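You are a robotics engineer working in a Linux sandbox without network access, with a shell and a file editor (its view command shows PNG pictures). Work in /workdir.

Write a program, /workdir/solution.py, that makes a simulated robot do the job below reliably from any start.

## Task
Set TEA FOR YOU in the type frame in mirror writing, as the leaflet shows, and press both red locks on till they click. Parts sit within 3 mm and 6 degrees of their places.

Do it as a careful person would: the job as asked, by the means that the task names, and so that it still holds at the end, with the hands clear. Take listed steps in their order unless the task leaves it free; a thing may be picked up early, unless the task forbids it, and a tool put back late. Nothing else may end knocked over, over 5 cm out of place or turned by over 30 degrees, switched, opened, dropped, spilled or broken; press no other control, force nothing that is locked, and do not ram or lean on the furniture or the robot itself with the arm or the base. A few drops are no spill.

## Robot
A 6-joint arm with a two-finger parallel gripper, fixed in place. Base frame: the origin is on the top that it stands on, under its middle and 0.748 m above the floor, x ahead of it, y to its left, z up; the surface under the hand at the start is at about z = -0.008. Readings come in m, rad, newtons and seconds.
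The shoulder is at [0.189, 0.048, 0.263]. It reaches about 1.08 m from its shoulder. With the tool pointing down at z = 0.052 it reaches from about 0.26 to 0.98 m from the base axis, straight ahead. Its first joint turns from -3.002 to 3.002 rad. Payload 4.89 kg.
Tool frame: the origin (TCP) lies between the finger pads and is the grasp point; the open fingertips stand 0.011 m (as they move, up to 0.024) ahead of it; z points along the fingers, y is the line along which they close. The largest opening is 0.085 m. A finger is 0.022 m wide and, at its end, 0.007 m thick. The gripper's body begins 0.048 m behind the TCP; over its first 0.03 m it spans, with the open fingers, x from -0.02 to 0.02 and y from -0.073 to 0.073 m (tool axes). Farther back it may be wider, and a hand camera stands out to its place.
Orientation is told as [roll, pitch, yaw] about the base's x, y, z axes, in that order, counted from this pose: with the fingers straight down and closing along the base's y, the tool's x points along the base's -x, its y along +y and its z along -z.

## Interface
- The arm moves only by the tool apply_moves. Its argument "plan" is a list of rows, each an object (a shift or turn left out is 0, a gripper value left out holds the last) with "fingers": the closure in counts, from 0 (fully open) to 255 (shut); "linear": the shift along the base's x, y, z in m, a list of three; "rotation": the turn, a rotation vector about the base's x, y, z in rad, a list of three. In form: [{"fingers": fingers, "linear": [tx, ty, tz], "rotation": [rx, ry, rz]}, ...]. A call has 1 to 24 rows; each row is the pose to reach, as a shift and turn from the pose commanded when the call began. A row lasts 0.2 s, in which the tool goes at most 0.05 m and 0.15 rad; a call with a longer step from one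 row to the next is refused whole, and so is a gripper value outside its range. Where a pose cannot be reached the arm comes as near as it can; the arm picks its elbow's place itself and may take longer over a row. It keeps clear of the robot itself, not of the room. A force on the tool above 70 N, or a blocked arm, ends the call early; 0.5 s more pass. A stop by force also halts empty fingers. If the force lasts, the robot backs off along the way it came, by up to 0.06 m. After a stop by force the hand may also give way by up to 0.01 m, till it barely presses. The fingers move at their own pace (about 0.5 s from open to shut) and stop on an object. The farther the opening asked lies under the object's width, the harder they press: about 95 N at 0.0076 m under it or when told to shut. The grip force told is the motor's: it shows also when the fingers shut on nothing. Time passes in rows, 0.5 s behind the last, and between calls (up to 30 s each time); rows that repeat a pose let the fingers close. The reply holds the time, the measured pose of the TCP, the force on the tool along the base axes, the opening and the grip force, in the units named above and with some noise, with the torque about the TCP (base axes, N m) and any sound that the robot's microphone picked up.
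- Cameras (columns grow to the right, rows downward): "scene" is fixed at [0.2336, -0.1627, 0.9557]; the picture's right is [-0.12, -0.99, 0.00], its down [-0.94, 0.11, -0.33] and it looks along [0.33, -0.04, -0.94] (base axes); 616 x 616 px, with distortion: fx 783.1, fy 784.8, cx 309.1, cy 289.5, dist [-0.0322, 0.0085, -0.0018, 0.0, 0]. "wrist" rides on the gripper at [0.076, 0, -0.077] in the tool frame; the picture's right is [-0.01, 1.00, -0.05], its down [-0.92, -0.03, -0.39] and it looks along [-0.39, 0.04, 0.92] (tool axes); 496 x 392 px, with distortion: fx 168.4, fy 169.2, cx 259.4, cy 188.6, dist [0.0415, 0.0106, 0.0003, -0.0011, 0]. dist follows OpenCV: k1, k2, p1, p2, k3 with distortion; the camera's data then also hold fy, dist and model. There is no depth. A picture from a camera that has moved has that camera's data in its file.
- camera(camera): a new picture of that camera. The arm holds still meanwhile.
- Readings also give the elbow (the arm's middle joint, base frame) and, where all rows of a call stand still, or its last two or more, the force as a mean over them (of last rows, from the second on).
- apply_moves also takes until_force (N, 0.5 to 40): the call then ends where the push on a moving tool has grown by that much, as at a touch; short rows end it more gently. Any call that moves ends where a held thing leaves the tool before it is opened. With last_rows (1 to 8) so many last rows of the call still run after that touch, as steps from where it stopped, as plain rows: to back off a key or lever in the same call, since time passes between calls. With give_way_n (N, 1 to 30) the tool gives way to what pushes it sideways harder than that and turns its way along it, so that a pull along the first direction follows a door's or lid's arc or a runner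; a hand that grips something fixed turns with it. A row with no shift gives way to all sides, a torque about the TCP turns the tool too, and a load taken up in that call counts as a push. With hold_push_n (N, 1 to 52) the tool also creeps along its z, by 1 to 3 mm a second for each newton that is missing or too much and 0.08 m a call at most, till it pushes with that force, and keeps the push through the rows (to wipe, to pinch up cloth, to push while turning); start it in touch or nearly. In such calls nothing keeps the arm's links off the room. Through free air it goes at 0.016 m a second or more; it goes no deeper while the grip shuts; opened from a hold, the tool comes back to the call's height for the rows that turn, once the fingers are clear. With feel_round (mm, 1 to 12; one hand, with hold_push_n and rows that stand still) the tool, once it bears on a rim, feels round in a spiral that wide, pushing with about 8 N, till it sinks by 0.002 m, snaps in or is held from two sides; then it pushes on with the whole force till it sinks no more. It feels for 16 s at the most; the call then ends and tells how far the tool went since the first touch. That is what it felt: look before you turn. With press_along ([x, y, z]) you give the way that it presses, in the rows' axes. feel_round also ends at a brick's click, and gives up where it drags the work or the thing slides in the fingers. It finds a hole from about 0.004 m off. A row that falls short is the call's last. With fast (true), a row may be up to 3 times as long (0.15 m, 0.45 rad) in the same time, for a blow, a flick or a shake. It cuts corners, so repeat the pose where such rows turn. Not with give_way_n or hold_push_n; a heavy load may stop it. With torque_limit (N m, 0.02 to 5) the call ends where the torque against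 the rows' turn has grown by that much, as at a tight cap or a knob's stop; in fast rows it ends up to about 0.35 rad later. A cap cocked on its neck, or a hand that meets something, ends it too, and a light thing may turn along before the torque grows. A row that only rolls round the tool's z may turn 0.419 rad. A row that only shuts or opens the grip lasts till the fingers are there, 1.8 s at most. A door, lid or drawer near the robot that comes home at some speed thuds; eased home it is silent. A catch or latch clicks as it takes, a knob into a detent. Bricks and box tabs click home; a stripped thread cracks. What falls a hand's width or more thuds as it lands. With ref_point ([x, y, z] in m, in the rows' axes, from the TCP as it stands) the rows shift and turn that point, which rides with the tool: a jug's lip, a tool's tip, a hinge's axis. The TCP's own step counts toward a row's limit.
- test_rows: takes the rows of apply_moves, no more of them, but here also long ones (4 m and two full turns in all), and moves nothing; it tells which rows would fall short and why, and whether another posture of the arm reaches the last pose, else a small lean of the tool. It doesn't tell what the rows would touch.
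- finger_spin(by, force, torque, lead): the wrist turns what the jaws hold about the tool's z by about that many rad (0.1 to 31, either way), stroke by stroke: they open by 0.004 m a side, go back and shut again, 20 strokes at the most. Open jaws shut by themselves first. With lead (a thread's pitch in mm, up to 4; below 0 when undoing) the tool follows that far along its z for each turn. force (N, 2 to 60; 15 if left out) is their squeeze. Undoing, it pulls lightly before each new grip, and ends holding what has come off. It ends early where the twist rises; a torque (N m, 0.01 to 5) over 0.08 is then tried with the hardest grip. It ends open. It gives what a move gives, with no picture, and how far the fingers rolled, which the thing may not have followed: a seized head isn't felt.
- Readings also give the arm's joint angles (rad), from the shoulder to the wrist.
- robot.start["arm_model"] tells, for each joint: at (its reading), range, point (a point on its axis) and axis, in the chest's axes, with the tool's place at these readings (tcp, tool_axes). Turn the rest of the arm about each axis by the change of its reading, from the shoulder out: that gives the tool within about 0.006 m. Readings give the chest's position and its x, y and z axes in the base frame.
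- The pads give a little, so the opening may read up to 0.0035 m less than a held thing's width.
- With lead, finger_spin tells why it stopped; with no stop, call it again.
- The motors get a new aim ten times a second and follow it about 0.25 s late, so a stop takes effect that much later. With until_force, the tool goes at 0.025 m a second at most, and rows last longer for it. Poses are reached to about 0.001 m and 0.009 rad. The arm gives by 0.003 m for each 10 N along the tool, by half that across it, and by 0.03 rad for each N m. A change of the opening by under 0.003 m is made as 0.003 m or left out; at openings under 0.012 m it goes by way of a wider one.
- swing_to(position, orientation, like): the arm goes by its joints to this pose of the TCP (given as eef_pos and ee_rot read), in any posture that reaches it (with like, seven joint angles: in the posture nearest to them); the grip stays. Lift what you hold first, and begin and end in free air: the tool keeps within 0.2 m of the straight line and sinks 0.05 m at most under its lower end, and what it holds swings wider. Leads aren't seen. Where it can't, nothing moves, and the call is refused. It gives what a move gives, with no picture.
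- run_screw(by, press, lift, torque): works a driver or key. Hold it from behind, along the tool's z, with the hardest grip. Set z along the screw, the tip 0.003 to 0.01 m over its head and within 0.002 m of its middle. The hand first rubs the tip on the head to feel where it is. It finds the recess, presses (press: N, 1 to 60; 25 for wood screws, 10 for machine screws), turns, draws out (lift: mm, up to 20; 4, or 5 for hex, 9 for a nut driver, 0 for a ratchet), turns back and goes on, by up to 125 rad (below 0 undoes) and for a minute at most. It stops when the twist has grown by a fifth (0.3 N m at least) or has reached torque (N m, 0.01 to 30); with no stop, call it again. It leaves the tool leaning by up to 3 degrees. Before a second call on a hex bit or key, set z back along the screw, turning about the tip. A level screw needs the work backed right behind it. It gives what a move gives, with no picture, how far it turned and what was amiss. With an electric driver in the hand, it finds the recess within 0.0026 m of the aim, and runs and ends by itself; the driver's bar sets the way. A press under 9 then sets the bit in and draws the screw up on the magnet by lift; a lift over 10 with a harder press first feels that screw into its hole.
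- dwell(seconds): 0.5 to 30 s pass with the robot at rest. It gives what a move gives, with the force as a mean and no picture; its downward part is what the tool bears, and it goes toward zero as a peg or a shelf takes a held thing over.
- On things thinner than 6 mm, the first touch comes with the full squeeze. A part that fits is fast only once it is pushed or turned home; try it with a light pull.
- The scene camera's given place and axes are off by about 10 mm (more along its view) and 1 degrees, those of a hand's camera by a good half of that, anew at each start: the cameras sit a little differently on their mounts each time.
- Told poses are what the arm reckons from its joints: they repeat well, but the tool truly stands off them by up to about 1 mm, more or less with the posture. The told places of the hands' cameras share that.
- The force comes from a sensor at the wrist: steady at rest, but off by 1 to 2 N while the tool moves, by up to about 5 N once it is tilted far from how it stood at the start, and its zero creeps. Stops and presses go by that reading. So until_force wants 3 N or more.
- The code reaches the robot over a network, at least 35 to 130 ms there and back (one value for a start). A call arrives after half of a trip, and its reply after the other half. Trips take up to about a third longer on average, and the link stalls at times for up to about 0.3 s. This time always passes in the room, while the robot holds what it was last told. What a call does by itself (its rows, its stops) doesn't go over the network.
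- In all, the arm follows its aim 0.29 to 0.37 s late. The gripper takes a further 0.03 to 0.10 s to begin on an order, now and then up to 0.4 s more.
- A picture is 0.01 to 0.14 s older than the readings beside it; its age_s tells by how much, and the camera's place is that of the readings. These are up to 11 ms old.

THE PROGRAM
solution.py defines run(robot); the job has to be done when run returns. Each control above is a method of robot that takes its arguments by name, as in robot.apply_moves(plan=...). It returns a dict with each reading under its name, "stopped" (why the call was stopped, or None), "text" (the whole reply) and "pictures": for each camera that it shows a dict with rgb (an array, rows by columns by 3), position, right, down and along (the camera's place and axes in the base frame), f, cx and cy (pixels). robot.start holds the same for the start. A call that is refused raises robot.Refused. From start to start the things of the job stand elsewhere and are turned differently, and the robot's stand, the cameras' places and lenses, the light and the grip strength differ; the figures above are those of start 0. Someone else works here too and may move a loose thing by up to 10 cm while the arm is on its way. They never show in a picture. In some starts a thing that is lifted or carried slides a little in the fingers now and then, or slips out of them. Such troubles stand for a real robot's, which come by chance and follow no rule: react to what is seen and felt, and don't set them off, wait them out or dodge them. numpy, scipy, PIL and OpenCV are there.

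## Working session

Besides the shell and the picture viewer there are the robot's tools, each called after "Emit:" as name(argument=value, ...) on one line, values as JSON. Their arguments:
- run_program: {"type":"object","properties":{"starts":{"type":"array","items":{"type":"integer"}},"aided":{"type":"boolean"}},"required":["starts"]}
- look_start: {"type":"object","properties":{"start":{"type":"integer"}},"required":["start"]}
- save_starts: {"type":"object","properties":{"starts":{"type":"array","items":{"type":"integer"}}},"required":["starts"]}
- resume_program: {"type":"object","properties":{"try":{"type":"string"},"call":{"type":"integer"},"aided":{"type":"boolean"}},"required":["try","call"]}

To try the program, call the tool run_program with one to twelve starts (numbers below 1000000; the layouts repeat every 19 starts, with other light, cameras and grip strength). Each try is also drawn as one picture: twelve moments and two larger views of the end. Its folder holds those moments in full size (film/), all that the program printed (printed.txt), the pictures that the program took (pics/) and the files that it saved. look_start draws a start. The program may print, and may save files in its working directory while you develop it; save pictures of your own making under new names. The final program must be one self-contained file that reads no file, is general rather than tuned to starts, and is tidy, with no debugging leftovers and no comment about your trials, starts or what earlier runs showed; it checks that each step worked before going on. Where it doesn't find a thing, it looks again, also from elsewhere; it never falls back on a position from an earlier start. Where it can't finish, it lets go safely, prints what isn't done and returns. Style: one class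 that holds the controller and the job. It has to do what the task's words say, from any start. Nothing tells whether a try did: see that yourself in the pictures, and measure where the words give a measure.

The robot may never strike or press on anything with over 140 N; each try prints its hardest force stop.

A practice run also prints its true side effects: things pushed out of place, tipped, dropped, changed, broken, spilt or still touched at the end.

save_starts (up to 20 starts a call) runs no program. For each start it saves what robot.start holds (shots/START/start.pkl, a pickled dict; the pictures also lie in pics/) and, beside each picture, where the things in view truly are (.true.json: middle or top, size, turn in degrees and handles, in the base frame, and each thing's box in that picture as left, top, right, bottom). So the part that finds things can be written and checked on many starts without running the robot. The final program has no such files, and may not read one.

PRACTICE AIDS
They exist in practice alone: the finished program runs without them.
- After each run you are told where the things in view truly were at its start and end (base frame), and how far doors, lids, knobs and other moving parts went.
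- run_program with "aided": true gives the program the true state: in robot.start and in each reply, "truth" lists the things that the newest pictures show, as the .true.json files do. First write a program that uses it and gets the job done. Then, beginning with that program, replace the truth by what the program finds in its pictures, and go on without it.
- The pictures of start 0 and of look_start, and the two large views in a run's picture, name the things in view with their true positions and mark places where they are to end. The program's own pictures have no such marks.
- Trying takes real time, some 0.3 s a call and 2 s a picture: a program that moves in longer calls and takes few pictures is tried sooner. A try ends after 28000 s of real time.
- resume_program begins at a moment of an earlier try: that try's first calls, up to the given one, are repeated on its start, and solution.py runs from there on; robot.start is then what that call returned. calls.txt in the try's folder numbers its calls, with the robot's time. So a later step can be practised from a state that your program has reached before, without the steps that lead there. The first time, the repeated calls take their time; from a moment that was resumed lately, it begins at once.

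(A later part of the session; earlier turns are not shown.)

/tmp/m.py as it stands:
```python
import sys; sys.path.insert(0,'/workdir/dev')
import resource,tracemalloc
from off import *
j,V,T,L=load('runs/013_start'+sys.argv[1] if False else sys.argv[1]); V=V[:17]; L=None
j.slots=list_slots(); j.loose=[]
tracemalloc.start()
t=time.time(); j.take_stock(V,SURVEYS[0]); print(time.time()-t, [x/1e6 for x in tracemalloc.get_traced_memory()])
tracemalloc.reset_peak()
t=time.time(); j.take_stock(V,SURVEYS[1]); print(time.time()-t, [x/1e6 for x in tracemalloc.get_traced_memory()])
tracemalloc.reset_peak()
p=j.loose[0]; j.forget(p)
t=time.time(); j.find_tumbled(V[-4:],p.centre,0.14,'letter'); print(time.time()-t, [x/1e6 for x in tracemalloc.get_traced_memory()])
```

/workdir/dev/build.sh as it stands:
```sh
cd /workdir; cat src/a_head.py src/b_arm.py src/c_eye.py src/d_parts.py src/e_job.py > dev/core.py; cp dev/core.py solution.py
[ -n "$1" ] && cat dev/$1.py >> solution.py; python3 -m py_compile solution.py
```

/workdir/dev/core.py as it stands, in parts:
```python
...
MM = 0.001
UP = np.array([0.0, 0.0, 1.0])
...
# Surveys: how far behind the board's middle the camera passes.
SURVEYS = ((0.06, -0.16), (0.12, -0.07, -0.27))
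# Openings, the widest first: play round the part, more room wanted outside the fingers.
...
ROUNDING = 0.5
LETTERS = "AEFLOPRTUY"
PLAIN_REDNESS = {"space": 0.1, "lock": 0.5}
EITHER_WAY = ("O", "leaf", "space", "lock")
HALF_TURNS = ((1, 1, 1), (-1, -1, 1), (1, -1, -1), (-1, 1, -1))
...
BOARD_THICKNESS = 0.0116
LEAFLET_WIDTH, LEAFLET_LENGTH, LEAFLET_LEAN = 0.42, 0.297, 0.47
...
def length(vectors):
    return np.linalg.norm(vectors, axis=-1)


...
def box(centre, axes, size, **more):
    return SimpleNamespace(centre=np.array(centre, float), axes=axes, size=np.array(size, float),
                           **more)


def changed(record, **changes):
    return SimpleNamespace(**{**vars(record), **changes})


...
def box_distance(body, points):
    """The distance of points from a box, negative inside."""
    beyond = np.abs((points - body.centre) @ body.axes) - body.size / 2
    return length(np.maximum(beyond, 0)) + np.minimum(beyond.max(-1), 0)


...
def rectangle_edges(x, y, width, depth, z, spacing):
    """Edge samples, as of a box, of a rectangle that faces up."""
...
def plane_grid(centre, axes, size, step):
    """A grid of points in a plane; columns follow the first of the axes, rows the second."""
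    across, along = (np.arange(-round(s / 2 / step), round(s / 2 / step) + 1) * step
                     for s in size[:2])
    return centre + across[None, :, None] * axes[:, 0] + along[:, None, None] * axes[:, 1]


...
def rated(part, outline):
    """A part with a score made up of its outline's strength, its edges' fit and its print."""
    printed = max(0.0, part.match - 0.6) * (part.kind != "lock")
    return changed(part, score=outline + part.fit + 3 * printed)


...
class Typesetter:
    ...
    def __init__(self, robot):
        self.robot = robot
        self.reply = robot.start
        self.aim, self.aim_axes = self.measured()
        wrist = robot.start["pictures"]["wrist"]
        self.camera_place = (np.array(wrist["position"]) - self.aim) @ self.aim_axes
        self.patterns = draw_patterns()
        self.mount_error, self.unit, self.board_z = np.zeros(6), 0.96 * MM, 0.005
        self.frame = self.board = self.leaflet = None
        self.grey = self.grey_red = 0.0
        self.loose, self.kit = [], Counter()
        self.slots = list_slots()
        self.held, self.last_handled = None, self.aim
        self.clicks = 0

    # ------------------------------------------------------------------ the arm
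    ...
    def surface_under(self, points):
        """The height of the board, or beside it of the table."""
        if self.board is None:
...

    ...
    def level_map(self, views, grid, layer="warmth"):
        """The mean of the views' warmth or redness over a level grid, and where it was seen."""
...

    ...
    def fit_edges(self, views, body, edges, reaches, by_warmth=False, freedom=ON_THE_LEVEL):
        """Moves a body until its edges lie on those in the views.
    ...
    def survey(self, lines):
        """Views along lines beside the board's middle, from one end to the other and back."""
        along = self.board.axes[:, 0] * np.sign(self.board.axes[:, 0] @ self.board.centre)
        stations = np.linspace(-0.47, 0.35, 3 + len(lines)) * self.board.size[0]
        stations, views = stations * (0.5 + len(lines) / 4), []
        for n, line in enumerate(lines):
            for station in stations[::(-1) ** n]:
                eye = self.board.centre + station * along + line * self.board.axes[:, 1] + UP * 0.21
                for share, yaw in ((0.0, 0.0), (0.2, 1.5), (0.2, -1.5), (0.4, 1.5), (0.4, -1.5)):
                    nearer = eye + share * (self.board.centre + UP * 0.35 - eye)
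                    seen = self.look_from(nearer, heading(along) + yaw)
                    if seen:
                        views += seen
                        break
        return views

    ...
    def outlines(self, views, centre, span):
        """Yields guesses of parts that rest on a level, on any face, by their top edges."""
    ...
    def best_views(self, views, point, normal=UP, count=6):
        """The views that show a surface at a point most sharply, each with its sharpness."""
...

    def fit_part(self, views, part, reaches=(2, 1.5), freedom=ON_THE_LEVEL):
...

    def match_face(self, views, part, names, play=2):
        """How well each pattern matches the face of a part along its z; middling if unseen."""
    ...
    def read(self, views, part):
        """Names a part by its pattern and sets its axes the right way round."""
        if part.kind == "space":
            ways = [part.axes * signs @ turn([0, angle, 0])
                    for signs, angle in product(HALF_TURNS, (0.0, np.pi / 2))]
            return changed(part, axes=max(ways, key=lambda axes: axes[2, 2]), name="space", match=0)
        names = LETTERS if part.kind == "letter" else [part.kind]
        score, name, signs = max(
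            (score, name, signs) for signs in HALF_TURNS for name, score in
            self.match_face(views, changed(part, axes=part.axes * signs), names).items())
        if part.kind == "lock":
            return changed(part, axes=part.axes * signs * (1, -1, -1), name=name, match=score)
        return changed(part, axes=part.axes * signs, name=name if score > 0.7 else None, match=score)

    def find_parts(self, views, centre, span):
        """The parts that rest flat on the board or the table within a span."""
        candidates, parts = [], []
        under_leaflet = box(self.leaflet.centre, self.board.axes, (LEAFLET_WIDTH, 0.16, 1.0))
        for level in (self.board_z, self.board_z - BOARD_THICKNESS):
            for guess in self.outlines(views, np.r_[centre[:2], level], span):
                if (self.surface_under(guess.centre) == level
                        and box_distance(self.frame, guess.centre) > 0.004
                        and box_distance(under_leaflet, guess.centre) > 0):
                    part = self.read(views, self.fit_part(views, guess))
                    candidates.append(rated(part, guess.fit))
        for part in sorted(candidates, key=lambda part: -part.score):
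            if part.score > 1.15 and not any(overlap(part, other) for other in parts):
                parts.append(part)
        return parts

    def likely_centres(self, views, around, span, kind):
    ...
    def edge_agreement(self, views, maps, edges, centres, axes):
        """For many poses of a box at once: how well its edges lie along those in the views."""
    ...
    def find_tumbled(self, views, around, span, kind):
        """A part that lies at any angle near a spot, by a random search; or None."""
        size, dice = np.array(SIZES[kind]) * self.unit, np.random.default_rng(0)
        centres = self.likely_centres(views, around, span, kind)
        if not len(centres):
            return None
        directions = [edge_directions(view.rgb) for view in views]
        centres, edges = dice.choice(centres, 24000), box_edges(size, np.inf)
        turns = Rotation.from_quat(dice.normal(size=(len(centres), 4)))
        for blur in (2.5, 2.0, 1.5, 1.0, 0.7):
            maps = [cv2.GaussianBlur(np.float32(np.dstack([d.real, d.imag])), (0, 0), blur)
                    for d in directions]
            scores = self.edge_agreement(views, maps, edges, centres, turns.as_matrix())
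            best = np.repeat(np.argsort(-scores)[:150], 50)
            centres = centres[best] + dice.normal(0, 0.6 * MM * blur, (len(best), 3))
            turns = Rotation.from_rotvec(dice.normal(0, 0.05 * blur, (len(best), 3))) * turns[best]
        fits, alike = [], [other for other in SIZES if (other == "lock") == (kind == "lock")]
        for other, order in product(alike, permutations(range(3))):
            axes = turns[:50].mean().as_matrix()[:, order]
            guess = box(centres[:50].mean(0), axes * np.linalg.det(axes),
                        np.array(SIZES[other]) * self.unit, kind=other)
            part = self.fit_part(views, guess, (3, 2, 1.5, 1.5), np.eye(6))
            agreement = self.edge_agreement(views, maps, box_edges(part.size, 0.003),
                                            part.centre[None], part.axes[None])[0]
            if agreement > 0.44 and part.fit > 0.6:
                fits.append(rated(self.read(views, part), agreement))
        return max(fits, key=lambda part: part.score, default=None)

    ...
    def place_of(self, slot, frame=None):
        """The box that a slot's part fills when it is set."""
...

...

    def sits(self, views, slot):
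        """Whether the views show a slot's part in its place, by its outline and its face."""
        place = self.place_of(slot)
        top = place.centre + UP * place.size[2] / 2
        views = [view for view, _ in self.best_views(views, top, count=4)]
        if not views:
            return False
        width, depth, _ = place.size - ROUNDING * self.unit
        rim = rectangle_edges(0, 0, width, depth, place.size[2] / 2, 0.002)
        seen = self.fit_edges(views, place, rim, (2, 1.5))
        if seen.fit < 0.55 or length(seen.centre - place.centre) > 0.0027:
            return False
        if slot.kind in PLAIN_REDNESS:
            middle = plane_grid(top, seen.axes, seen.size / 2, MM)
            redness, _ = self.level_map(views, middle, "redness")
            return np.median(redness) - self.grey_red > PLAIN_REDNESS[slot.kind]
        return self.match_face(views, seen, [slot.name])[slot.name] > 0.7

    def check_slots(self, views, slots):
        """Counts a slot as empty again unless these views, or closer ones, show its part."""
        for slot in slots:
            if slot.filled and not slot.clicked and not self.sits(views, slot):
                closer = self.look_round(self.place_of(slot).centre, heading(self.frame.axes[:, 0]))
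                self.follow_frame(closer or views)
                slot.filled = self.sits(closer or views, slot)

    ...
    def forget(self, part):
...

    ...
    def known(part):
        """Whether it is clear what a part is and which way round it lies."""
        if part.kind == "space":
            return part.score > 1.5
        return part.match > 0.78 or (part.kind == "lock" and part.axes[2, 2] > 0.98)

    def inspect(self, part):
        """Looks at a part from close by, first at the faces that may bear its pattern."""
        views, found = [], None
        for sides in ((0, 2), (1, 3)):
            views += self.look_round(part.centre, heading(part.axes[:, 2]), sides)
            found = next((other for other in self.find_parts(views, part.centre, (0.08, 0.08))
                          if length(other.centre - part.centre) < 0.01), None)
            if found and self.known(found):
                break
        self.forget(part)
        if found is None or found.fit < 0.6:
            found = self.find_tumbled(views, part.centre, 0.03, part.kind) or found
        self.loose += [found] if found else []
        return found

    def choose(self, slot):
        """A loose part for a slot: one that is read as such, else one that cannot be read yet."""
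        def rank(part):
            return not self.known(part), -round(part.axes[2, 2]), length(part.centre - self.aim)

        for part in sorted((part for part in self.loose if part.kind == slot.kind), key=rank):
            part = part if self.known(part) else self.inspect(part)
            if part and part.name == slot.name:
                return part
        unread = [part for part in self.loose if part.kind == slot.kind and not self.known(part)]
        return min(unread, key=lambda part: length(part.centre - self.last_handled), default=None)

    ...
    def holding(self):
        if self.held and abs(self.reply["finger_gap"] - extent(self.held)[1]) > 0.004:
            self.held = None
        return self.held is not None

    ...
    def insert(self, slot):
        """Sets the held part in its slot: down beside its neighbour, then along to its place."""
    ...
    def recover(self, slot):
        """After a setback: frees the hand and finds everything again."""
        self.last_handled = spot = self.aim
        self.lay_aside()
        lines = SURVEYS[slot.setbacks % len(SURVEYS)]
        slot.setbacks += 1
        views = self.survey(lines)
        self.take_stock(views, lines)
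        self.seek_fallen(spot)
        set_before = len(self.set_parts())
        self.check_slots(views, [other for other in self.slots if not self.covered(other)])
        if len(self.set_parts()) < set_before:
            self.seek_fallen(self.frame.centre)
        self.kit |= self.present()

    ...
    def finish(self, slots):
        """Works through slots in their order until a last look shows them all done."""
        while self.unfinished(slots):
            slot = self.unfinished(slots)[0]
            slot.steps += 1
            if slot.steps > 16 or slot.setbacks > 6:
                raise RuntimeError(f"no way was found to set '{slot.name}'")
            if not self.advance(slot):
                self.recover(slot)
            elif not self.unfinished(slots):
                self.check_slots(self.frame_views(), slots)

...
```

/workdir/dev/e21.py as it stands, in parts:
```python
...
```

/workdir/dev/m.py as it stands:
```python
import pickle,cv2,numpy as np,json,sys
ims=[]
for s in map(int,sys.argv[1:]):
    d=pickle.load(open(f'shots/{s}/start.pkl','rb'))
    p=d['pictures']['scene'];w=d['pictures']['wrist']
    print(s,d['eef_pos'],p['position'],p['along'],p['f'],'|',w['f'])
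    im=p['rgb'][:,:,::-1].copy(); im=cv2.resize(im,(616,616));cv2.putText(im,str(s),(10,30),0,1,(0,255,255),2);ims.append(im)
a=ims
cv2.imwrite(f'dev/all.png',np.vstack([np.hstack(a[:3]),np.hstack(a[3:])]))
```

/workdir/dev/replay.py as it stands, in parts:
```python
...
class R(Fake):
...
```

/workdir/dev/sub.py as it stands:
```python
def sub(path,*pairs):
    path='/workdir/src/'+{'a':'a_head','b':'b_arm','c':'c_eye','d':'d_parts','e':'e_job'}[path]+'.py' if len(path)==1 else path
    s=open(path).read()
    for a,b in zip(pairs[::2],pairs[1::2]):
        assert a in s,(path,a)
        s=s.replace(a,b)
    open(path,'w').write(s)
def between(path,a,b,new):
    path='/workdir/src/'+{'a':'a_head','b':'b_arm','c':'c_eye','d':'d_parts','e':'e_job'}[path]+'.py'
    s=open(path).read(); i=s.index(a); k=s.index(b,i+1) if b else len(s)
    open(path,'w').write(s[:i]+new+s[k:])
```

```bash
cd /workdir && python3 - <<'E'
import sys; sys.path.insert(0,'/workdir/dev')
from sub import *
between('d','    def find_parts(','        for part in sorted(candidates','''    def find_parts(self, views, centre, span):
        """The parts that rest flat on the board or the table within a span, strip by strip."""
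        candidates, parts, along = [], [], self.board.axes[:, 0]
        under_leaflet = box(self.leaflet.centre, self.board.axes, (LEAFLET_WIDTH, 0.16, 1.0))
        strips = int(np.ceil(span[0] * span[1] / 0.08))
        width = span[0] / strips
        for strip, level in product(range(strips), (self.board_z, self.board_z - BOARD_THICKNESS)):
            middle = np.r_[centre[:2], level] + (strip + 0.5 - strips / 2) * width * along
            for guess in self.outlines(views, middle, (width + 0.06, span[1])):
                if (abs((guess.centre - middle) @ along) < width / 2 + 0.002
                        and self.surface_under(guess.centre) == level
                        and box_distance(self.frame, guess.centre) > 0.004
                        and box_distance(under_leaflet, guess.centre) > 0):
                    part = self.read(views, self.fit_part(views, guess))
                    candidates.append(rated(part, guess.fit))
''')
sub('d','''            scores = self.edge_agreement(views, maps, edges, centres, turns.as_matrix())
''','''            batches = zip(np.split(centres, 10), np.split(turns.as_matrix(), 10))
            scores = np.hstack([self.edge_agreement(views, maps, edges, *some) for some in batches])
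''','''        return changed(part, axes=part.axes * signs, name=name if score > 0.7 else None, match=score)
''','''        name = name if score > 0.7 else None
        return changed(part, axes=part.axes * signs, name=name, match=score)
''')
between('e','    def sits(','    def check_slots(','''    def sits(self, views, slot):
        """Whether the views show a slot's part in its place, by its outline and its face.

        For a lock its colour will do: its height is felt when it is pressed.
        """
        place = self.place_of(slot)
        top = place.centre + UP * place.size[2] / 2
        views = [view for view, _ in self.best_views(views, top, count=4)]
        if not views:
            return False
        middle = plane_grid(top, place.axes, place.size / 2, MM)
        redness = np.median(self.level_map(views, middle, "redness")[0]) - self.grey_red
        if slot.kind == "lock":
            return redness > 0.5
        width, depth, _ = place.size - ROUNDING * self.unit
        rim = rectangle_edges(0, 0, width, depth, place.size[2] / 2, 0.002)
        seen = self.fit_edges(views, place, rim, (2, 1.5))
        if seen.fit < 0.55 or length(seen.centre - place.centre) > 0.0027:
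            return False
        if slot.kind == "space":
            return redness > 0.1
        return self.match_face(views, seen, [slot.name])[slot.name] > 0.7

''')
sub('a','PLAIN_REDNESS = {"space": 0.1, "lock": 0.5}\n','','score=outline + part.fit + 3 * printed)','score=outline + part.fit + 3 * printed, inspected=False)',
'(0.12, -0.07, -0.27))','(0.12, -0.07, -0.27), (0.15, 0.0, -0.15, -0.3))')
sub('c','np.linspace(-0.47, 0.35,','np.linspace(-0.47, 0.42,')
sub('e','return part.score > 1.5','return part.score > 1.5 and part.inspected',
'''            found = next((other for other in self.find_parts(views, part.centre, (0.08, 0.08))
''','''            found = next((changed(other, inspected=True)
                          for other in self.find_parts(views, part.centre, (0.02, 0.08))
''','slot.steps > 16 or slot.setbacks > 6','slot.steps > 26 or slot.setbacks > 9',
'''else one that cannot be read yet."""
        def rank''','''else one that cannot be read yet.

        There are spare letters, so an unread one is only taken after a wider search.
        """
        def rank''','''        unread = [part for part in self.loose if part.kind == slot.kind and not self.known(part)]
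''','''        if slot.kind != "lock" and slot.setbacks < 2:
            return None
        unread = [part for part in self.loose if part.kind == slot.kind and not self.known(part)]
''')
E
sh dev/build.sh; awk 'length>100{print FILENAME": "FNR": "length}' src/*.py; python3 /tmp/m.py runs/016_start5; python3 dev/replay.py runs/022_start29 2>&1 | tail -1; python3 dev/e21.py runs/022_start{20,21,22,23,24,26,28,30,31,34,36} runs/021_start*; grep -E 'advance|frame pic|push|lower|inhand' runs/022_start30/trace.txt | sed -n 1,42p | cut -c1-110
```

```text
33.805060625076294 [0.219328, 51.24783]
47.05958867073059 [0.251809, 56.429662]
1.8857357501983643 [0.251305, 32.69568]
       [ 0.    ,  0.    ,  1.    ]]), size=array([0.618, 0.312, 0.   ])) ['leaf', 'A', 'F', 'T', 'R', 'O', 'P', 'E', 'leaf', 'U', 'Y', 'O', 'L', 'lock', 'lock', 'space'] 219.92
('after', True) 295 of 297
('after', 'raised') 62 of 297
('after', False) 3 of 273
('survey', True) 162 of 163
('survey', 'raised') 23 of 163
('survey', False) 3 of 145
('fv', True) 591 of 592
('fv', 'raised') 273 of 592
('fv', False) 0 of 108
     frame pic 17 18 fit 0.74 moved [ 0. -0.] -0.0 true off [0.  0.6]
     frame pic 17 18 fit 0.74 moved [ 0. -0.] -0.0 true off [0.  0.6]
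== t71.4 call 74 advance <leaf>
== t97.9 call 92 advance <leaf>
     frame pic 20 1 fit 0.83 moved [-0.1  0.2] 0.2 true off [0.2 0.4]
     inhand TRUE leaf block off [0.6 0.4 1.1] dyaw -0 tilt 0
     lower True [-0.2 -0.3  0.1]
== t128.9 call 114 advance <A>
     frame pic 23 1 fit 0.53 moved [-0.1 -0.4] -0.2 true off [0.2 0.8]
     inhand TRUE letter a block off [-0.   0.4  0.9] dyaw -0 tilt 0
     frame pic 26 3 fit 0.74 moved [-0.  -0.1] -0.3 true off [0.2 0.5]
     frame pic 26 3 fit 0.73 moved [-0.  -0.1] -0.3 true off [0.2 0.5]
     frame pic 27 1 fit 0.73 moved [-0.  -0.1] -0.0 true off [0.2 0.6]
     inhand TRUE letter a block off [ 0.2 -0.4 -1.9] dyaw -0 tilt 0
     lower True [0.1 0.2 2.8]
== t190.4 call 153 advance <E>
     frame pic 30 1 fit 0.83 moved [ 0.1 -0. ] -0.1 true off [0.1 0.7]
     inhand TRUE letter e block off [-0.7  0.7 -1.2] dyaw -0 tilt 0
     lower True [ 0.2 -0.2  2.6]
     frame pic 35 4 fit 0.79 moved [0.1 0.2] 0.2 true off [-0.   0.5]
     frame pic 35 4 fit 0.79 moved [0.1 0.2] 0.2 true off [-0.   0.5]
== t247.3 call 191 advance <T>
     frame pic 37 1 fit 0.89 moved [ 0.1 -0.2] -0.2 true off [-0.1  0.7]
     inhand TRUE letter t block off [-0.9 -0.  -1.6] dyaw -0 tilt 0
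     lower True [0.1 0.6 3. ]
== t280.1 call 213 advance <leaf>
     frame pic 40 1 fit 0.88 moved [ 0.  -0.1] 0.0 true off [-0.2  0.8]
     inhand TRUE leaf block off [ 1.1 -0.   1.1] dyaw 0 tilt 0
     push 8 {'feel_round': 2} [ 1.7 -0.5 -7.4] [4.4, 1.4, 7.1]
     lower True [ 2.  -0.7 -0.5]
== t328.0 call 236 advance <U>
== t353.4 call 254 advance <U>
     frame pic 44 1 fit 0.82 moved [0.4 0.1] 0.0 true off [ 0.4 -0.4]
     inhand TRUE letter u block off [0.8 0.1 1.4] dyaw 1 tilt 0
     lower True [-0.   0.4  0.4]
== t386.9 call 276 advance <O>
     frame pic 47 1 fit 0.86 moved [-0.2 -0.4] 0.0 true off [0.6 0. ]
     inhand TRUE letter o block off [0.4 0.6 1.6] dyaw 0 tilt 0
     push 8 {'feel_round': 2} [-0.4 -0.9 -7.4] [3.3, -2.6, 6.8]
     lower True [-0.5 -1.  -1.1]
== t438.8 call 299 advance <Y>
     frame pic 50 1 fit 0.73 moved [ 0.6 -0.9] 0.1 true off [-0.1 -0.1]
```

```bash
cd /workdir && python3 - <<'E'
import sys; sys.path.insert(0,'/workdir/dev')
from sub import *
sub('e','''                break
        self.forget(part)
''','''                break
        if not views:
            return part
        self.forget(part)
''','if part and part.name == slot.name:','if part and self.known(part) and part.name == slot.name:',
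'key=lambda part: length(part.centre - self.last_handled), default=None)','key=lambda part: (part.name != slot.name, -part.score), default=None)',
'self.held, self.last_handled = None, self.aim','self.held = None','self.last_handled = spot = self.aim','spot = self.aim')
sub('a','''        self.held, self.last_handled = None, self.aim
        self.clicks = 0
''','''        self.held, self.clicks = None, 0
''')
E
grep -n last_handled src/*; sh dev/build.sh harness1
```

```text
(no output)
```

Emit:
run_program(starts=[950,956,958,960,963,964,966,968,967,955,965,962], aided=true)

```text
start 950: the program ran to its end; ended at 785 s after 578 calls; force stops 0; side effects: none; picture: runs/024_start950/film.png
truly, at the start (base frame, m): leaf block middle [0.709, -0.203, 0.016], turned 23.0 degrees; letter a block middle [0.674, -0.332, 0.016], turned 80.0 degrees; letter e block middle [0.441, -0.243, 0.016], turned 24.0 degrees; letter t block middle [0.459, -0.005, 0.016], turned 63.0 degrees; leaf block middle [0.5, -0.043, 0.016], turned 139.0 degrees; letter u block middle [0.449, -0.066, 0.016], turned 152.0 degrees; letter o block middle [0.334, -0.131, 0.016], turned 148.0 degrees; letter y block middle [0.689, -0.366, 0.016], turned -166.0 degrees; space block middle [0.658, -0.455, 0.013], turned 73.0 degrees; letter r block middle [0.338, -0.233, 0.004], turned -17.0 degrees; letter o block middle [0.579, -0.335, 0.016], turned 180.0 degrees; letter f block middle [0.74, -0.338, 0.016], turned 140.0 degrees; red lock middle [0.404, -0.015, 0.012], turned -38.0 degrees; red lock middle [0.528, 0.017, 0.012], turned 28.0 degrees; type frame middle [0.532, -0.208, 0.012], turned -53.0 degrees; teal project board middle [0.547, -0.196, -0.002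], turned -53.0 degrees
truly, at the end (base frame, m): leaf block middle [0.571, -0.223, 0.023], turned -54.0 degrees; letter a block middle [0.534, -0.174, 0.023], turned -54.0 degrees; letter e block middle [0.544, -0.188, 0.023], turned -54.0 degrees; letter t block middle [0.554, -0.202, 0.023], turned -54.0 degrees; leaf block middle [0.518, -0.153, 0.023], turned 126.0 degrees; letter u block middle [0.478, -0.171, 0.023], turned -54.0 degrees; letter o block middle [0.488, -0.186, 0.023], turned 126.0 degrees; letter y block middle [0.499, -0.199, 0.023], turned -54.0 degrees; space block middle [0.509, -0.214, 0.021], turned 126.0 degrees; letter r block middle [0.519, -0.228, 0.023], turned -54.0 degrees; letter o block middle [0.53, -0.241, 0.023], turned 126.0 degrees; letter f block middle [0.54, -0.256, 0.023], turned -54.0 degrees; red lock middle [0.586, -0.245, 0.022], turned 126.0 degrees; red lock middle [0.551, -0.271, 0.022], turned -54.0 degrees; type frame middle [0.532, -0.208, 0.012], turned -54.0 degrees; teal project board middle [0.547, -0.196, -0.002], turned -53.0 degrees
The type is set; both locks have clicked.
cpu 63 pics 90 tests 128 clicks 2 fails ['E'] [] worst [1.3 0. ] bad [] (0)

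start 956: the program ran to its end; ended at 800 s after 630 calls; force stops 0; side effects: none; picture: runs/024_start956/film.png
truly, at the start (base frame, m): leaf block middle [0.446, -0.593, 0.017], turned 160.0 degrees; letter a block middle [0.466, -0.652, 0.017], turned 10.0 degrees; letter e block middle [0.249, -0.384, 0.017], turned -142.0 degrees; letter t block middle [0.439, -0.258, 0.017], turned 65.0 degrees; leaf block middle [0.295, -0.225, 0.017], turned 18.0 degrees; letter u block middle [0.267, -0.672, 0.017], turned 6.0 degrees; letter o block middle [0.424, -0.515, 0.017], turned 131.0 degrees; letter y block middle [0.415, -0.376, 0.017], turned 119.0 degrees; space block middle [0.374, -0.196, 0.014], turned 123.0 degrees; letter r block middle [0.145, -0.313, 0.005], turned -56.0 degrees; letter o block middle [0.448, -0.315, 0.017], turned 97.0 degrees; letter f block middle [0.262, -0.282, 0.017], turned -61.0 degrees; red lock middle [0.432, -0.154, 0.013], turned 72.0 degrees; red lock middle [0.406, -0.105, 0.013], turned 112.0 degrees; type frame middle [0.342, -0.418, 0.013], turned -78.0 degrees; teal project board middle [0.362, -0.414, 0.0], turned -78.0 degrees
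truly, at the end (base frame, m): leaf block middle [0.37, -0.449, 0.024], turned 102.0 degrees; letter a block middle [0.358, -0.39, 0.024], turned -78.0 degrees; letter e block middle [0.361, -0.407, 0.024], turned -78.0 degrees; letter t block middle [0.365, -0.424, 0.024], turned -78.0 degrees; leaf block middle [0.352, -0.365, 0.024], turned -78.0 degrees; letter u block middle [0.309, -0.365, 0.024], turned -78.0 degrees; letter o block middle [0.327, -0.448, 0.024], turned 102.0 degrees; letter y block middle [0.316, -0.398, 0.024], turned -78.0 degrees; space block middle [0.32, -0.415, 0.022], turned 102.0 degrees; letter r block middle [0.323, -0.431, 0.024], turned -78.0 degrees; letter o block middle [0.313, -0.382, 0.024], turned 102.0 degrees; letter f block middle [0.33, -0.465, 0.024], turned -78.0 degrees; red lock middle [0.375, -0.473, 0.023], turned 102.0 degrees; red lock middle [0.334, -0.482, 0.023], turned -78.0 degrees; type frame middle [0.342, -0.419, 0.013], turned -78.0 degrees; teal project board middle [0.362, -0.414, 0.0], turned -78.0 degrees
The type is set; both locks have clicked.
cpu 59 pics 90 tests 159 clicks 2 fails ['F'] ['drop'] worst [1.3 0. ] bad [] (0)

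start 958: the program ran to its end; ended at 821 s after 668 calls; force stops 0; side effects: none; picture: runs/024_start958/film.png
truly, at the start (base frame, m): leaf block middle [0.344, -0.444, 0.021], turned 68.0 degrees; letter a block middle [0.317, -0.538, 0.021], turned 82.0 degrees; letter e block middle [0.084, -0.392, 0.021], turned -12.0 degrees; letter t block middle [0.132, -0.416, 0.021], turned -128.0 degrees; leaf block middle [0.336, -0.58, 0.021], turned -35.0 degrees; letter u block middle [0.216, -0.714, 0.021], turned 76.0 degrees; letter o block middle [0.116, -0.524, 0.021], turned -81.0 degrees; letter y block middle [0.285, -0.251, 0.021], turned -84.0 degrees; space block middle [0.265, -0.366, 0.018], turned 118.0 degrees; letter r block middle [0.072, -0.76, 0.021], turned 83.0 degrees; letter o block middle [0.296, -0.419, 0.021], turned -84.0 degrees; letter f block middle [0.293, -0.713, 0.021], turned 6.0 degrees; red lock middle [0.334, -0.635, 0.017], turned -9.0 degrees; red lock middle [0.299, -0.664, 0.017], turned 169.0 degrees; type frame middle [0.201, -0.503, 0.017], turned -99.0 degrees; teal project board middle [0.22, -0.506, 0.003], turned -99.0 degrees
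truly, at the end (base frame, m): leaf block middle [0.23, -0.454, 0.028], turned 81.0 degrees; letter a block middle [0.226, -0.481, 0.028], turned -99.0 degrees; letter e block middle [0.223, -0.498, 0.028], turned -99.0 degrees; letter t block middle [0.22, -0.516, 0.028], turned -99.0 degrees; leaf block middle [0.217, -0.542, 0.028], turned -99.0 degrees; letter u block middle [0.188, -0.439, 0.028], turned -99.0 degrees; letter o block middle [0.186, -0.456, 0.028], turned -99.0 degrees; letter y block middle [0.183, -0.474, 0.028], turned -99.0 degrees; space block middle [0.181, -0.491, 0.026], turned 81.0 degrees; letter r block middle [0.178, -0.509, 0.028], turned -99.0 degrees; letter o block middle [0.174, -0.526, 0.028], turned -99.0 degrees; letter f block middle [0.172, -0.543, 0.028], turned -99.0 degrees; red lock middle [0.213, -0.568, 0.027], turned 81.0 degrees; red lock middle [0.169, -0.561, 0.027], turned 81.0 degrees; type frame middle [0.201, -0.503, 0.017], turned -99.0 degrees; teal project board middle [0.22, -0.506, 0.003], turned -99.0 degrees
The type is set; both locks have clicked.
cpu 74 pics 100 tests 171 clicks 2 fails ['lock', 'lock'] ['drop', 'drop'] worst [1.4 0. ] bad [] (0)

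start 960: the program ran to its end; ended at 1107 s after 897 calls; force stops 0; side effects: none; picture: runs/024_start960/film.png
truly, at the start (base frame, m): leaf block middle [0.511, -0.367, 0.014], turned -65.0 degrees; letter a block middle [0.22, -0.383, 0.014], turned 167.0 degrees; letter e block middle [0.533, -0.418, 0.014], turned 133.0 degrees; letter t block middle [0.249, -0.343, 0.014], turned -81.0 degrees; leaf block middle [0.491, -0.448, 0.014], turned 156.0 degrees; letter u block middle [0.431, -0.203, 0.003], turned -163.0 degrees; letter o block middle [0.606, -0.234, 0.003], turned 19.0 degrees; letter y block middle [0.553, -0.523, 0.014], turned 132.0 degrees; space block middle [0.459, -0.284, 0.012], turned 61.0 degrees; letter r block middle [0.087, -0.282, 0.014], turned -107.0 degrees; letter o block middle [0.073, -0.351, 0.014], turned -93.0 degrees; letter f block middle [0.178, -0.375, 0.014], turned 103.0 degrees; red lock middle [0.6, -0.385, 0.011], turned -176.0 degrees; red lock middle [0.325, -0.491, 0.011], turned -95.0 degrees; type frame middle [0.377, -0.361, 0.011], turned 172.0 degrees; teal project board middle [0.375, -0.38, -0.003], turned 172.0 degrees
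truly, at the end (base frame, m): leaf block middle [0.426, -0.39, 0.022], turned -9.0 degrees; letter a block middle [0.4, -0.386, 0.022], turned 171.0 degrees; letter e block middle [0.383, -0.384, 0.022], turned 171.0 degrees; letter t block middle [0.365, -0.381, 0.022], turned 172.0 degrees; leaf block middle [0.339, -0.377, 0.022], turned 172.0 degrees; letter u block middle [0.441, -0.348, 0.022], turned 172.0 degrees; letter o block middle [0.423, -0.345, 0.022], turned -8.0 degrees; letter y block middle [0.406, -0.343, 0.022], turned 172.0 degrees; space block middle [0.389, -0.341, 0.019], turned 172.0 degrees; letter r block middle [0.372, -0.339, 0.022], turned 172.0 degrees; letter o block middle [0.355, -0.336, 0.022], turned -8.0 degrees; letter f block middle [0.337, -0.334, 0.022], turned 172.0 degrees; red lock middle [0.32, -0.331, 0.021], turned 171.0 degrees; red lock middle [0.314, -0.374, 0.021], turned 172.0 degrees; type frame middle [0.378, -0.361, 0.011], turned 172.0 degrees; teal project board middle [0.375, -0.38, -0.003], turned 172.0 degrees
The type is set; both locks have clicked.
cpu 137 pics 145 tests 249 clicks 2 fails ['A', 'U', 'U'] [] worst [1.2 1. ] bad [] (0)

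start 963: the program ran to its end; ended at 834 s after 668 calls; force stops 0; side effects: none; picture: runs/024_start963/film.png
truly, at the start (base frame, m): leaf block middle [0.349, -0.571, 0.018], turned -134.0 degrees; letter a block middle [0.034, -0.445, 0.006], turned 149.0 degrees; letter e block middle [0.074, -0.54, 0.018], turned -56.0 degrees; letter t block middle [0.201, -0.752, 0.018], turned 74.0 degrees; leaf block middle [0.274, -0.727, 0.018], turned 90.0 degrees; letter u block middle [0.274, -0.246, 0.018], turned 65.0 degrees; letter o block middle [0.346, -0.4, 0.018], turned 13.0 degrees; letter y block middle [0.311, -0.46, 0.018], turned 41.0 degrees; space block middle [0.362, -0.477, 0.015], turned 51.0 degrees; letter r block middle [0.26, -0.398, 0.018], turned 145.0 degrees; letter o block middle [0.265, -0.582, 0.018], turned -77.0 degrees; letter f block middle [0.144, -0.68, 0.018], turned -50.0 degrees; red lock middle [0.053, -0.63, 0.014], turned 102.0 degrees; red lock middle [0.222, -0.809, 0.014], turned 176.0 degrees; letter p block middle [0.076, -0.73, 0.018], turned -94.0 degrees
truly, at the end (base frame, m): leaf block middle [0.227, -0.501, 0.025], turned -102.0 degrees; letter a block middle [0.222, -0.526, 0.025], turned -102.0 degrees; letter e block middle [0.218, -0.543, 0.025], turned -102.0 degrees; letter t block middle [0.215, -0.559, 0.025], turned -102.0 degrees; leaf block middle [0.21, -0.584, 0.025], turned 78.0 degrees; letter u block middle [0.188, -0.484, 0.025], turned -102.0 degrees; letter o block middle [0.17, -0.567, 0.025], turned -102.0 degrees; letter y block middle [0.18, -0.517, 0.025], turned -102.0 degrees; space block middle [0.177, -0.534, 0.022], turned 78.0 degrees; letter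 r block middle [0.173, -0.551, 0.025], turned -102.0 degrees; letter o block middle [0.184, -0.5, 0.025], turned -102.0 degrees; letter f block middle [0.166, -0.584, 0.025], turned -102.0 degrees; red lock middle [0.205, -0.61, 0.024], turned -102.0 degrees; red lock middle [0.163, -0.601, 0.024], turned 78.0 degrees; type frame middle [0.196, -0.546, 0.014], turned -102.0 degrees; teal project board middle [0.215, -0.55, 0.0], turned -102.0 degrees
The type is set; both locks have clicked.
cpu 42 pics 85 tests 192 clicks 2 fails [] [] worst [1. 0.] bad [] (0)

start 964: the program ran to its end; ended at 681 s after 524 calls; force stops 0; side effects: none; picture: runs/024_start964/film.png
truly, at the start (base frame, m): leaf block middle [0.483, -0.537, 0.017], turned -97.0 degrees; letter a block middle [0.17, -0.451, 0.005], turned -57.0 degrees; letter e block middle [0.477, -0.264, 0.017], turned 32.0 degrees; letter t block middle [0.424, -0.5, 0.017], turned -33.0 degrees; leaf block middle [0.419, -0.303, 0.017], turned 133.0 degrees; letter u block middle [0.428, -0.194, 0.017], turned 38.0 degrees; letter o block middle [0.144, -0.355, 0.005], turned 93.0 degrees; letter y block middle [0.379, -0.546, 0.017], turned 84.0 degrees; space block middle [0.448, -0.409, 0.014], turned -78.0 degrees; letter r block middle [0.364, -0.281, 0.017], turned -170.0 degrees; letter o block middle [0.247, -0.723, 0.017], turned 79.0 degrees; letter f block middle [0.361, -0.685, 0.017], turned -57.0 degrees; red lock middle [0.285, -0.693, 0.013], turned -116.0 degrees; red lock middle [0.323, -0.561, 0.013], turned -46.0 degrees; type frame middle [0.323, -0.431, 0.013], turned -88.0 degrees; teal project board middle [0.342, -0.431, 0.0], turned -88.0 degrees
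truly, at the end (base frame, m): leaf block middle [0.345, -0.466, 0.024], turned -88.0 degrees; letter a block middle [0.343, -0.405, 0.024], turned -89.0 degrees; letter e block middle [0.344, -0.423, 0.024], turned -88.0 degrees; letter t block middle [0.345, -0.44, 0.024], turned -88.0 degrees; leaf block middle [0.342, -0.38, 0.024], turned 91.0 degrees; letter u block middle [0.3, -0.373, 0.024], turned -88.0 degrees; letter o block middle [0.3, -0.39, 0.024], turned 92.0 degrees; letter y block middle [0.301, -0.406, 0.024], turned -88.0 degrees; space block middle [0.301, -0.423, 0.022], turned -88.0 degrees; letter r block middle [0.302, -0.441, 0.024], turned -88.0 degrees; letter o block middle [0.303, -0.458, 0.024], turned 92.0 degrees; letter f block middle [0.303, -0.475, 0.024], turned -88.0 degrees; red lock middle [0.304, -0.492, 0.023], turned 93.0 degrees; red lock middle [0.346, -0.491, 0.023], turned 92.0 degrees; type frame middle [0.323, -0.431, 0.013], turned -88.0 degrees; teal project board middle [0.343, -0.431, 0.0], turned -88.0 degrees
The type is set; both locks have clicked.
cpu 37 pics 73 tests 126 clicks 2 fails [] [] worst [1.2 1. ] bad [] (0)

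start 966: the program ran to its end; ended at 820 s after 644 calls; force stops 0; side effects: none; picture: runs/024_start966/film.png
truly, at the start (base frame, m): leaf block middle [0.552, -0.389, 0.021], turned 28.0 degrees; letter a block middle [0.247, -0.443, 0.009], turned 147.0 degrees; letter e block middle [0.475, -0.275, 0.021], turned 9.0 degrees; letter t block middle [0.589, -0.502, 0.021], turned -17.0 degrees; leaf block middle [0.395, -0.264, 0.021], turned 116.0 degrees; letter u block middle [0.505, -0.477, 0.021], turned 149.0 degrees; letter o block middle [0.338, -0.503, 0.021], turned 128.0 degrees; letter y block middle [0.459, -0.622, 0.021], turned 46.0 degrees; space block middle [0.293, -0.321, 0.018], turned -149.0 degrees; letter r block middle [0.274, -0.395, 0.021], turned 102.0 degrees; letter o block middle [0.343, -0.163, 0.021], turned -11.0 degrees; letter f block middle [0.356, -0.27, 0.021], turned -166.0 degrees; red lock middle [0.438, -0.517, 0.017], turned 76.0 degrees; red lock middle [0.419, -0.598, 0.017], turned -45.0 degrees; letter p block middle [0.37, -0.617, 0.021], turned -69.0 degrees
truly, at the end (base frame, m): leaf block middle [0.431, -0.43, 0.029], turned -77.0 degrees; letter a block middle [0.416, -0.369, 0.029], turned -76.0 degrees; letter e block middle [0.421, -0.387, 0.029], turned -76.0 degrees; letter t block middle [0.425, -0.404, 0.029], turned -76.0 degrees; leaf block middle [0.41, -0.344, 0.029], turned 104.0 degrees; letter u block middle [0.366, -0.345, 0.029], turned -76.0 degrees; letter o block middle [0.37, -0.362, 0.029], turned 104.0 degrees; letter y block middle [0.374, -0.379, 0.029], turned -76.0 degrees; space block middle [0.379, -0.397, 0.026], turned -76.0 degrees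; letter r block middle [0.382, -0.414, 0.029], turned -76.0 degrees; letter o block middle [0.386, -0.431, 0.029], turned -76.0 degrees; letter f block middle [0.39, -0.448, 0.029], turned -76.0 degrees; red lock middle [0.438, -0.455, 0.028], turned -75.0 degrees; red lock middle [0.395, -0.465, 0.028], turned -76.0 degrees; type frame middle [0.402, -0.4, 0.017], turned -76.0 degrees; teal project board middle [0.421, -0.395, 0.004], turned -77.0 degrees
The type is set; both locks have clicked.
cpu 79 pics 102 tests 147 clicks 2 fails ['space', 'R'] ['drop'] worst [1.6 1. ] bad [] (0)

start 968: the program ran to its end; ended at 753 s after 590 calls; force stops 0; side effects: none; picture: runs/024_start968/film.png
truly, at the start (base frame, m): leaf block middle [0.31, -0.681, 0.022], turned 18.0 degrees; letter a block middle [0.146, -0.471, 0.022], turned -35.0 degrees; letter e block middle [0.414, -0.617, 0.022], turned -150.0 degrees; letter t block middle [0.311, -0.177, 0.022], turned 142.0 degrees; leaf block middle [0.345, -0.551, 0.022], turned -13.0 degrees; letter u block middle [0.102, -0.806, 0.01], turned 41.0 degrees; letter o block middle [0.4, -0.304, 0.022], turned -175.0 degrees; letter y block middle [0.345, -0.741, 0.022], turned -71.0 degrees; space block middle [0.383, -0.678, 0.019], turned -146.0 degrees; letter r block middle [0.101, -0.701, 0.01], turned -156.0 degrees; letter o block middle [0.177, -0.323, 0.022], turned -51.0 degrees; letter f block middle [0.416, -0.4, 0.022], turned 99.0 degrees; red lock middle [0.27, -0.616, 0.018], turned -143.0 degrees; red lock middle [0.371, -0.381, 0.018], turned 172.0 degrees; type frame middle [0.253, -0.501, 0.018], turned -89.0 degrees; teal project board middle [0.273, -0.501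, 0.004], turned -89.0 degrees
truly, at the end (base frame, m): leaf block middle [0.271, -0.536, 0.029], turned 91.0 degrees; letter a block middle [0.271, -0.476, 0.029], turned -89.0 degrees; letter e block middle [0.271, -0.493, 0.029], turned -89.0 degrees; letter t block middle [0.271, -0.51, 0.029], turned -89.0 degrees; leaf block middle [0.271, -0.45, 0.029], turned -89.0 degrees; letter u block middle [0.228, -0.442, 0.029], turned -90.0 degrees; letter o block middle [0.228, -0.528, 0.029], turned 90.0 degrees; letter y block middle [0.228, -0.476, 0.029], turned -90.0 degrees; space block middle [0.228, -0.493, 0.026], turned -90.0 degrees; letter r block middle [0.228, -0.511, 0.029], turned -90.0 degrees; letter o block middle [0.228, -0.459, 0.029], turned -90.0 degrees; letter f block middle [0.228, -0.545, 0.029], turned -90.0 degrees; red lock middle [0.271, -0.563, 0.028], turned 91.0 degrees; red lock middle [0.228, -0.563, 0.028], turned 91.0 degrees; type frame middle [0.249, -0.502, 0.018], turned -90.0 degrees; teal project board middle [0.273, -0.501, 0.004], turned -89.0 degrees
The type is set; both locks have clicked.
cpu 38 pics 80 tests 133 clicks 2 fails [] [] worst [1.4 1. ] bad [] (0)

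start 967: the program ran to its end; ended at 744 s after 567 calls; force stops 0; side effects: none; picture: runs/024_start967/film.png
truly, at the start (base frame, m): leaf block middle [0.328, -0.229, 0.018], turned -130.0 degrees; letter a block middle [0.464, -0.097, 0.018], turned 34.0 degrees; letter e block middle [0.228, -0.269, 0.018], turned -46.0 degrees; letter t block middle [0.811, -0.087, 0.007], turned -151.0 degrees; leaf block middle [0.604, -0.262, 0.018], turned -5.0 degrees; letter u block middle [0.613, -0.085, 0.018], turned 156.0 degrees; letter o block middle [0.594, -0.008, 0.007], turned 160.0 degrees; letter y block middle [0.501, -0.295, 0.018], turned -51.0 degrees; space block middle [0.555, -0.046, 0.016], turned 89.0 degrees; letter r block middle [0.399, -0.351, 0.018], turned -179.0 degrees; letter o block middle [0.587, -0.298, 0.018], turned 25.0 degrees; letter f block middle [0.396, -0.297, 0.018], turned -78.0 degrees; red lock middle [0.454, -0.335, 0.015], turned -10.0 degrees; red lock middle [0.651, -0.227, 0.015], turned 126.0 degrees; letter p block middle [0.287, -0.157, 0.018], turned -158.0 degrees; type frame middle [0.495, -0.185, 0.015], turned -166.0 degrees
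truly, at the end (base frame, m): leaf block middle [0.551, -0.194, 0.026], turned 14.0 degrees; letter a block middle [0.526, -0.201, 0.026], turned -166.0 degrees; letter e block middle [0.509, -0.204, 0.026], turned -166.0 degrees; letter t block middle [0.492, -0.209, 0.026], turned -166.0 degrees; leaf block middle [0.467, -0.215, 0.026], turned 14.0 degrees; letter u block middle [0.549, -0.15, 0.026], turned -166.0 degrees; letter o block middle [0.465, -0.171, 0.026], turned 14.0 degrees; letter y block middle [0.516, -0.159, 0.026], turned -166.0 degrees; space block middle [0.499, -0.163, 0.023], turned -166.0 degrees; letter r block middle [0.482, -0.167, 0.026], turned -166.0 degrees; letter o block middle [0.532, -0.155, 0.026], turned 14.0 degrees; letter f block middle [0.448, -0.175, 0.026], turned -166.0 degrees; red lock middle [0.441, -0.222, 0.025], turned 14.0 degrees; red lock middle [0.431, -0.18, 0.025], turned -166.0 degrees; type frame middle [0.495, -0.186, 0.015], turned -166.0 degrees; teal project board middle [0.5, -0.203, 0.001], turned -166.0 degrees
The type is set; both locks have clicked.
cpu 41 pics 82 tests 129 clicks 2 fails [] [] worst [1.5 0. ] bad [] (0)

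start 955: the program ran to its end; ended at 768 s after 725 calls; force stops 0; side effects: none; picture: runs/024_start955/film.png
truly, at the start (base frame, m): leaf block middle [0.347, -0.582, 0.015], turned -155.0 degrees; letter a block middle [0.06, -0.394, 0.004], turned 171.0 degrees; letter e block middle [0.261, -0.631, 0.015], turned 142.0 degrees; letter t block middle [0.118, -0.451, 0.015], turned 164.0 degrees; leaf block middle [0.204, -0.307, 0.015], turned -2.0 degrees; letter u block middle [0.082, -0.608, 0.015], turned -133.0 degrees; letter o block middle [0.31, -0.359, 0.015], turned 49.0 degrees; letter y block middle [0.213, -0.628, 0.015], turned -128.0 degrees; space block middle [0.246, -0.148, 0.013], turned -26.0 degrees; letter r block middle [0.298, -0.271, 0.015], turned -59.0 degrees; letter o block middle [0.219, -0.769, 0.004], turned -116.0 degrees; letter f block middle [0.128, -0.268, 0.015], turned -170.0 degrees; red lock middle [0.313, -0.228, 0.012], turned 20.0 degrees; red lock middle [0.198, -0.546, 0.012], turned 7.0 degrees; type frame middle [0.205, -0.428, 0.012], turned -93.0 degrees; teal project board middle [0.223, -0.429, -0.002], turned -93.0 degrees
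truly, at the end (base frame, m): leaf block middle [0.224, -0.466, 0.023], turned 87.0 degrees; letter a block middle [0.226, -0.404, 0.023], turned -94.0 degrees; letter e block middle [0.225, -0.421, 0.023], turned -94.0 degrees; letter t block middle [0.225, -0.439, 0.023], turned -94.0 degrees; leaf block middle [0.228, -0.378, 0.023], turned -94.0 degrees; letter u block middle [0.185, -0.367, 0.023], turned -93.0 degrees; letter o block middle [0.185, -0.385, 0.023], turned 87.0 degrees; letter y block middle [0.184, -0.402, 0.023], turned -93.0 degrees; space block middle [0.182, -0.419, 0.02], turned -93.0 degrees; letter r block middle [0.182, -0.437, 0.023], turned -93.0 degrees; letter o block middle [0.181, -0.454, 0.023], turned -93.0 degrees; letter f block middle [0.179, -0.471, 0.023], turned -93.0 degrees; red lock middle [0.179, -0.489, 0.022], turned 87.0 degrees; red lock middle [0.222, -0.491, 0.022], turned -93.0 degrees; type frame middle [0.204, -0.429, 0.012], turned -93.0 degrees; teal project board middle [0.223, -0.43, -0.002], turned -93.0 degrees
The type is set; both locks have clicked.
cpu 62 pics 88 tests 249 clicks 2 fails ['leaf'] [] worst [1.6 1. ] bad [] (0)

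start 965: the program ran to its end; ended at 992 s after 755 calls; force stops 0; side effects: none; picture: runs/024_start965/film.png
truly, at the start (base frame, m): leaf block middle [0.228, 0.749, 0.022], turned -10.0 degrees; letter a block middle [0.253, 0.381, 0.008], turned 86.0 degrees; letter e block middle [0.029, 0.523, 0.022], turned 14.0 degrees; letter t block middle [0.362, 0.749, 0.022], turned -107.0 degrees; leaf block middle [0.153, 0.687, 0.022], turned -25.0 degrees; letter u block middle [0.423, 0.528, 0.011], turned -80.0 degrees; letter o block middle [0.349, 0.474, 0.011], turned -140.0 degrees; letter y block middle [0.192, 0.357, 0.022], turned -22.0 degrees; space block middle [-0.032, 0.381, 0.019], turned 19.0 degrees; letter r block middle [0.312, 0.713, 0.022], turned -136.0 degrees; letter o block middle [0.106, 0.404, 0.022], turned 2.0 degrees; letter f block middle [0.062, 0.593, 0.022], turned -2.0 degrees; red lock middle [0.089, 0.631, 0.018], turned 141.0 degrees; red lock middle [0.137, 0.605, 0.018], turned -19.0 degrees; leaflet middle [-0.034, 0.736, 0.132], turned 44.0 degrees; teal project board middle [0.173, 0.551, 0.005], turned 45.0 degrees
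truly, at the end (base frame, m): leaf block middle [0.196, 0.577, 0.029], turned 45.0 degrees; letter a block middle [0.153, 0.534, 0.029], turned 45.0 degrees; letter e block middle [0.165, 0.546, 0.029], turned 45.0 degrees; letter t block middle [0.177, 0.558, 0.029], turned 45.0 degrees; leaf block middle [0.135, 0.516, 0.029], turned -135.0 degrees; letter u block middle [0.159, 0.479, 0.029], turned 45.0 degrees; letter o block middle [0.22, 0.54, 0.029], turned 45.0 degrees; letter y block middle [0.183, 0.504, 0.029], turned 45.0 degrees; space block middle [0.195, 0.516, 0.027], turned 45.0 degrees; letter r block middle [0.207, 0.528, 0.029], turned 45.0 degrees; letter o block middle [0.171, 0.492, 0.029], turned 45.0 degrees; letter f block middle [0.232, 0.553, 0.029], turned 45.0 degrees; red lock middle [0.245, 0.565, 0.028], turned -135.0 degrees; red lock middle [0.214, 0.596, 0.028], turned 45.0 degrees; type frame middle [0.187, 0.538, 0.018], turned 45.0 degrees; teal project board middle [0.173, 0.551, 0.005], turned 45.0 degrees
The type is set; both locks have clicked.
cpu 80 pics 123 tests 177 clicks 2 fails ['R', 'lock'] [] worst [2.1 0. ] bad [] (0)

start 962: the program ran to its end; ended at 722 s after 604 calls; force stops 0; side effects: none; picture: runs/024_start962/film.png
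truly, at the start (base frame, m): leaf block middle [0.233, -0.49, 0.021], turned 22.0 degrees; letter a block middle [0.204, -0.334, 0.021], turned 47.0 degrees; letter e block middle [0.362, -0.49, 0.021], turned -146.0 degrees; letter t block middle [0.524, -0.525, 0.021], turned -79.0 degrees; leaf block middle [0.489, -0.588, 0.021], turned 93.0 degrees; letter u block middle [0.068, -0.451, 0.021], turned -124.0 degrees; letter o block middle [0.571, -0.274, 0.009], turned 158.0 degrees; letter y block middle [0.148, -0.227, 0.021], turned 0.0 degrees; space block middle [0.128, -0.377, 0.018], turned 140.0 degrees; letter r block middle [0.406, -0.553, 0.021], turned -98.0 degrees; letter o block middle [0.627, -0.503, 0.021], turned -107.0 degrees; letter f block middle [0.289, -0.303, 0.021], turned -74.0 degrees; red lock middle [0.178, -0.441, 0.017], turned -91.0 degrees; red lock middle [0.243, -0.551, 0.017], turned -97.0 degrees; type frame middle [0.327, -0.4, 0.017], turned 165.0 degrees; letter l block middle [0.607, -0.386, 0.021], turned 165.0 degrees
truly, at the end (base frame, m): leaf block middle [0.371, -0.435, 0.029], turned 166.0 degrees; letter a block middle [0.346, -0.428, 0.029], turned 165.0 degrees; letter e block middle [0.329, -0.424, 0.029], turned 166.0 degrees; letter t block middle [0.312, -0.42, 0.029], turned 166.0 degrees; leaf block middle [0.286, -0.413, 0.029], turned 166.0 degrees; letter u block middle [0.391, -0.395, 0.029], turned 165.0 degrees; letter o block middle [0.374, -0.391, 0.029], turned 165.0 degrees; letter y block middle [0.358, -0.386, 0.029], turned 165.0 degrees; space block middle [0.341, -0.382, 0.026], turned 165.0 degrees; letter r block middle [0.324, -0.377, 0.029], turned 165.0 degrees; letter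 o block middle [0.307, -0.373, 0.029], turned -15.0 degrees; letter f block middle [0.288, -0.369, 0.029], turned 165.0 degrees; red lock middle [0.261, -0.406, 0.028], turned -14.0 degrees; red lock middle [0.272, -0.364, 0.028], turned -14.0 degrees; type frame middle [0.326, -0.401, 0.017], turned 165.0 degrees; teal project board middle [0.322, -0.42, 0.004], turned 165.0 degrees
The type is set; both locks have clicked.
cpu 42 pics 79 tests 179 clicks 2 fails [] [] worst [1.7 1. ] bad [] (0)
```

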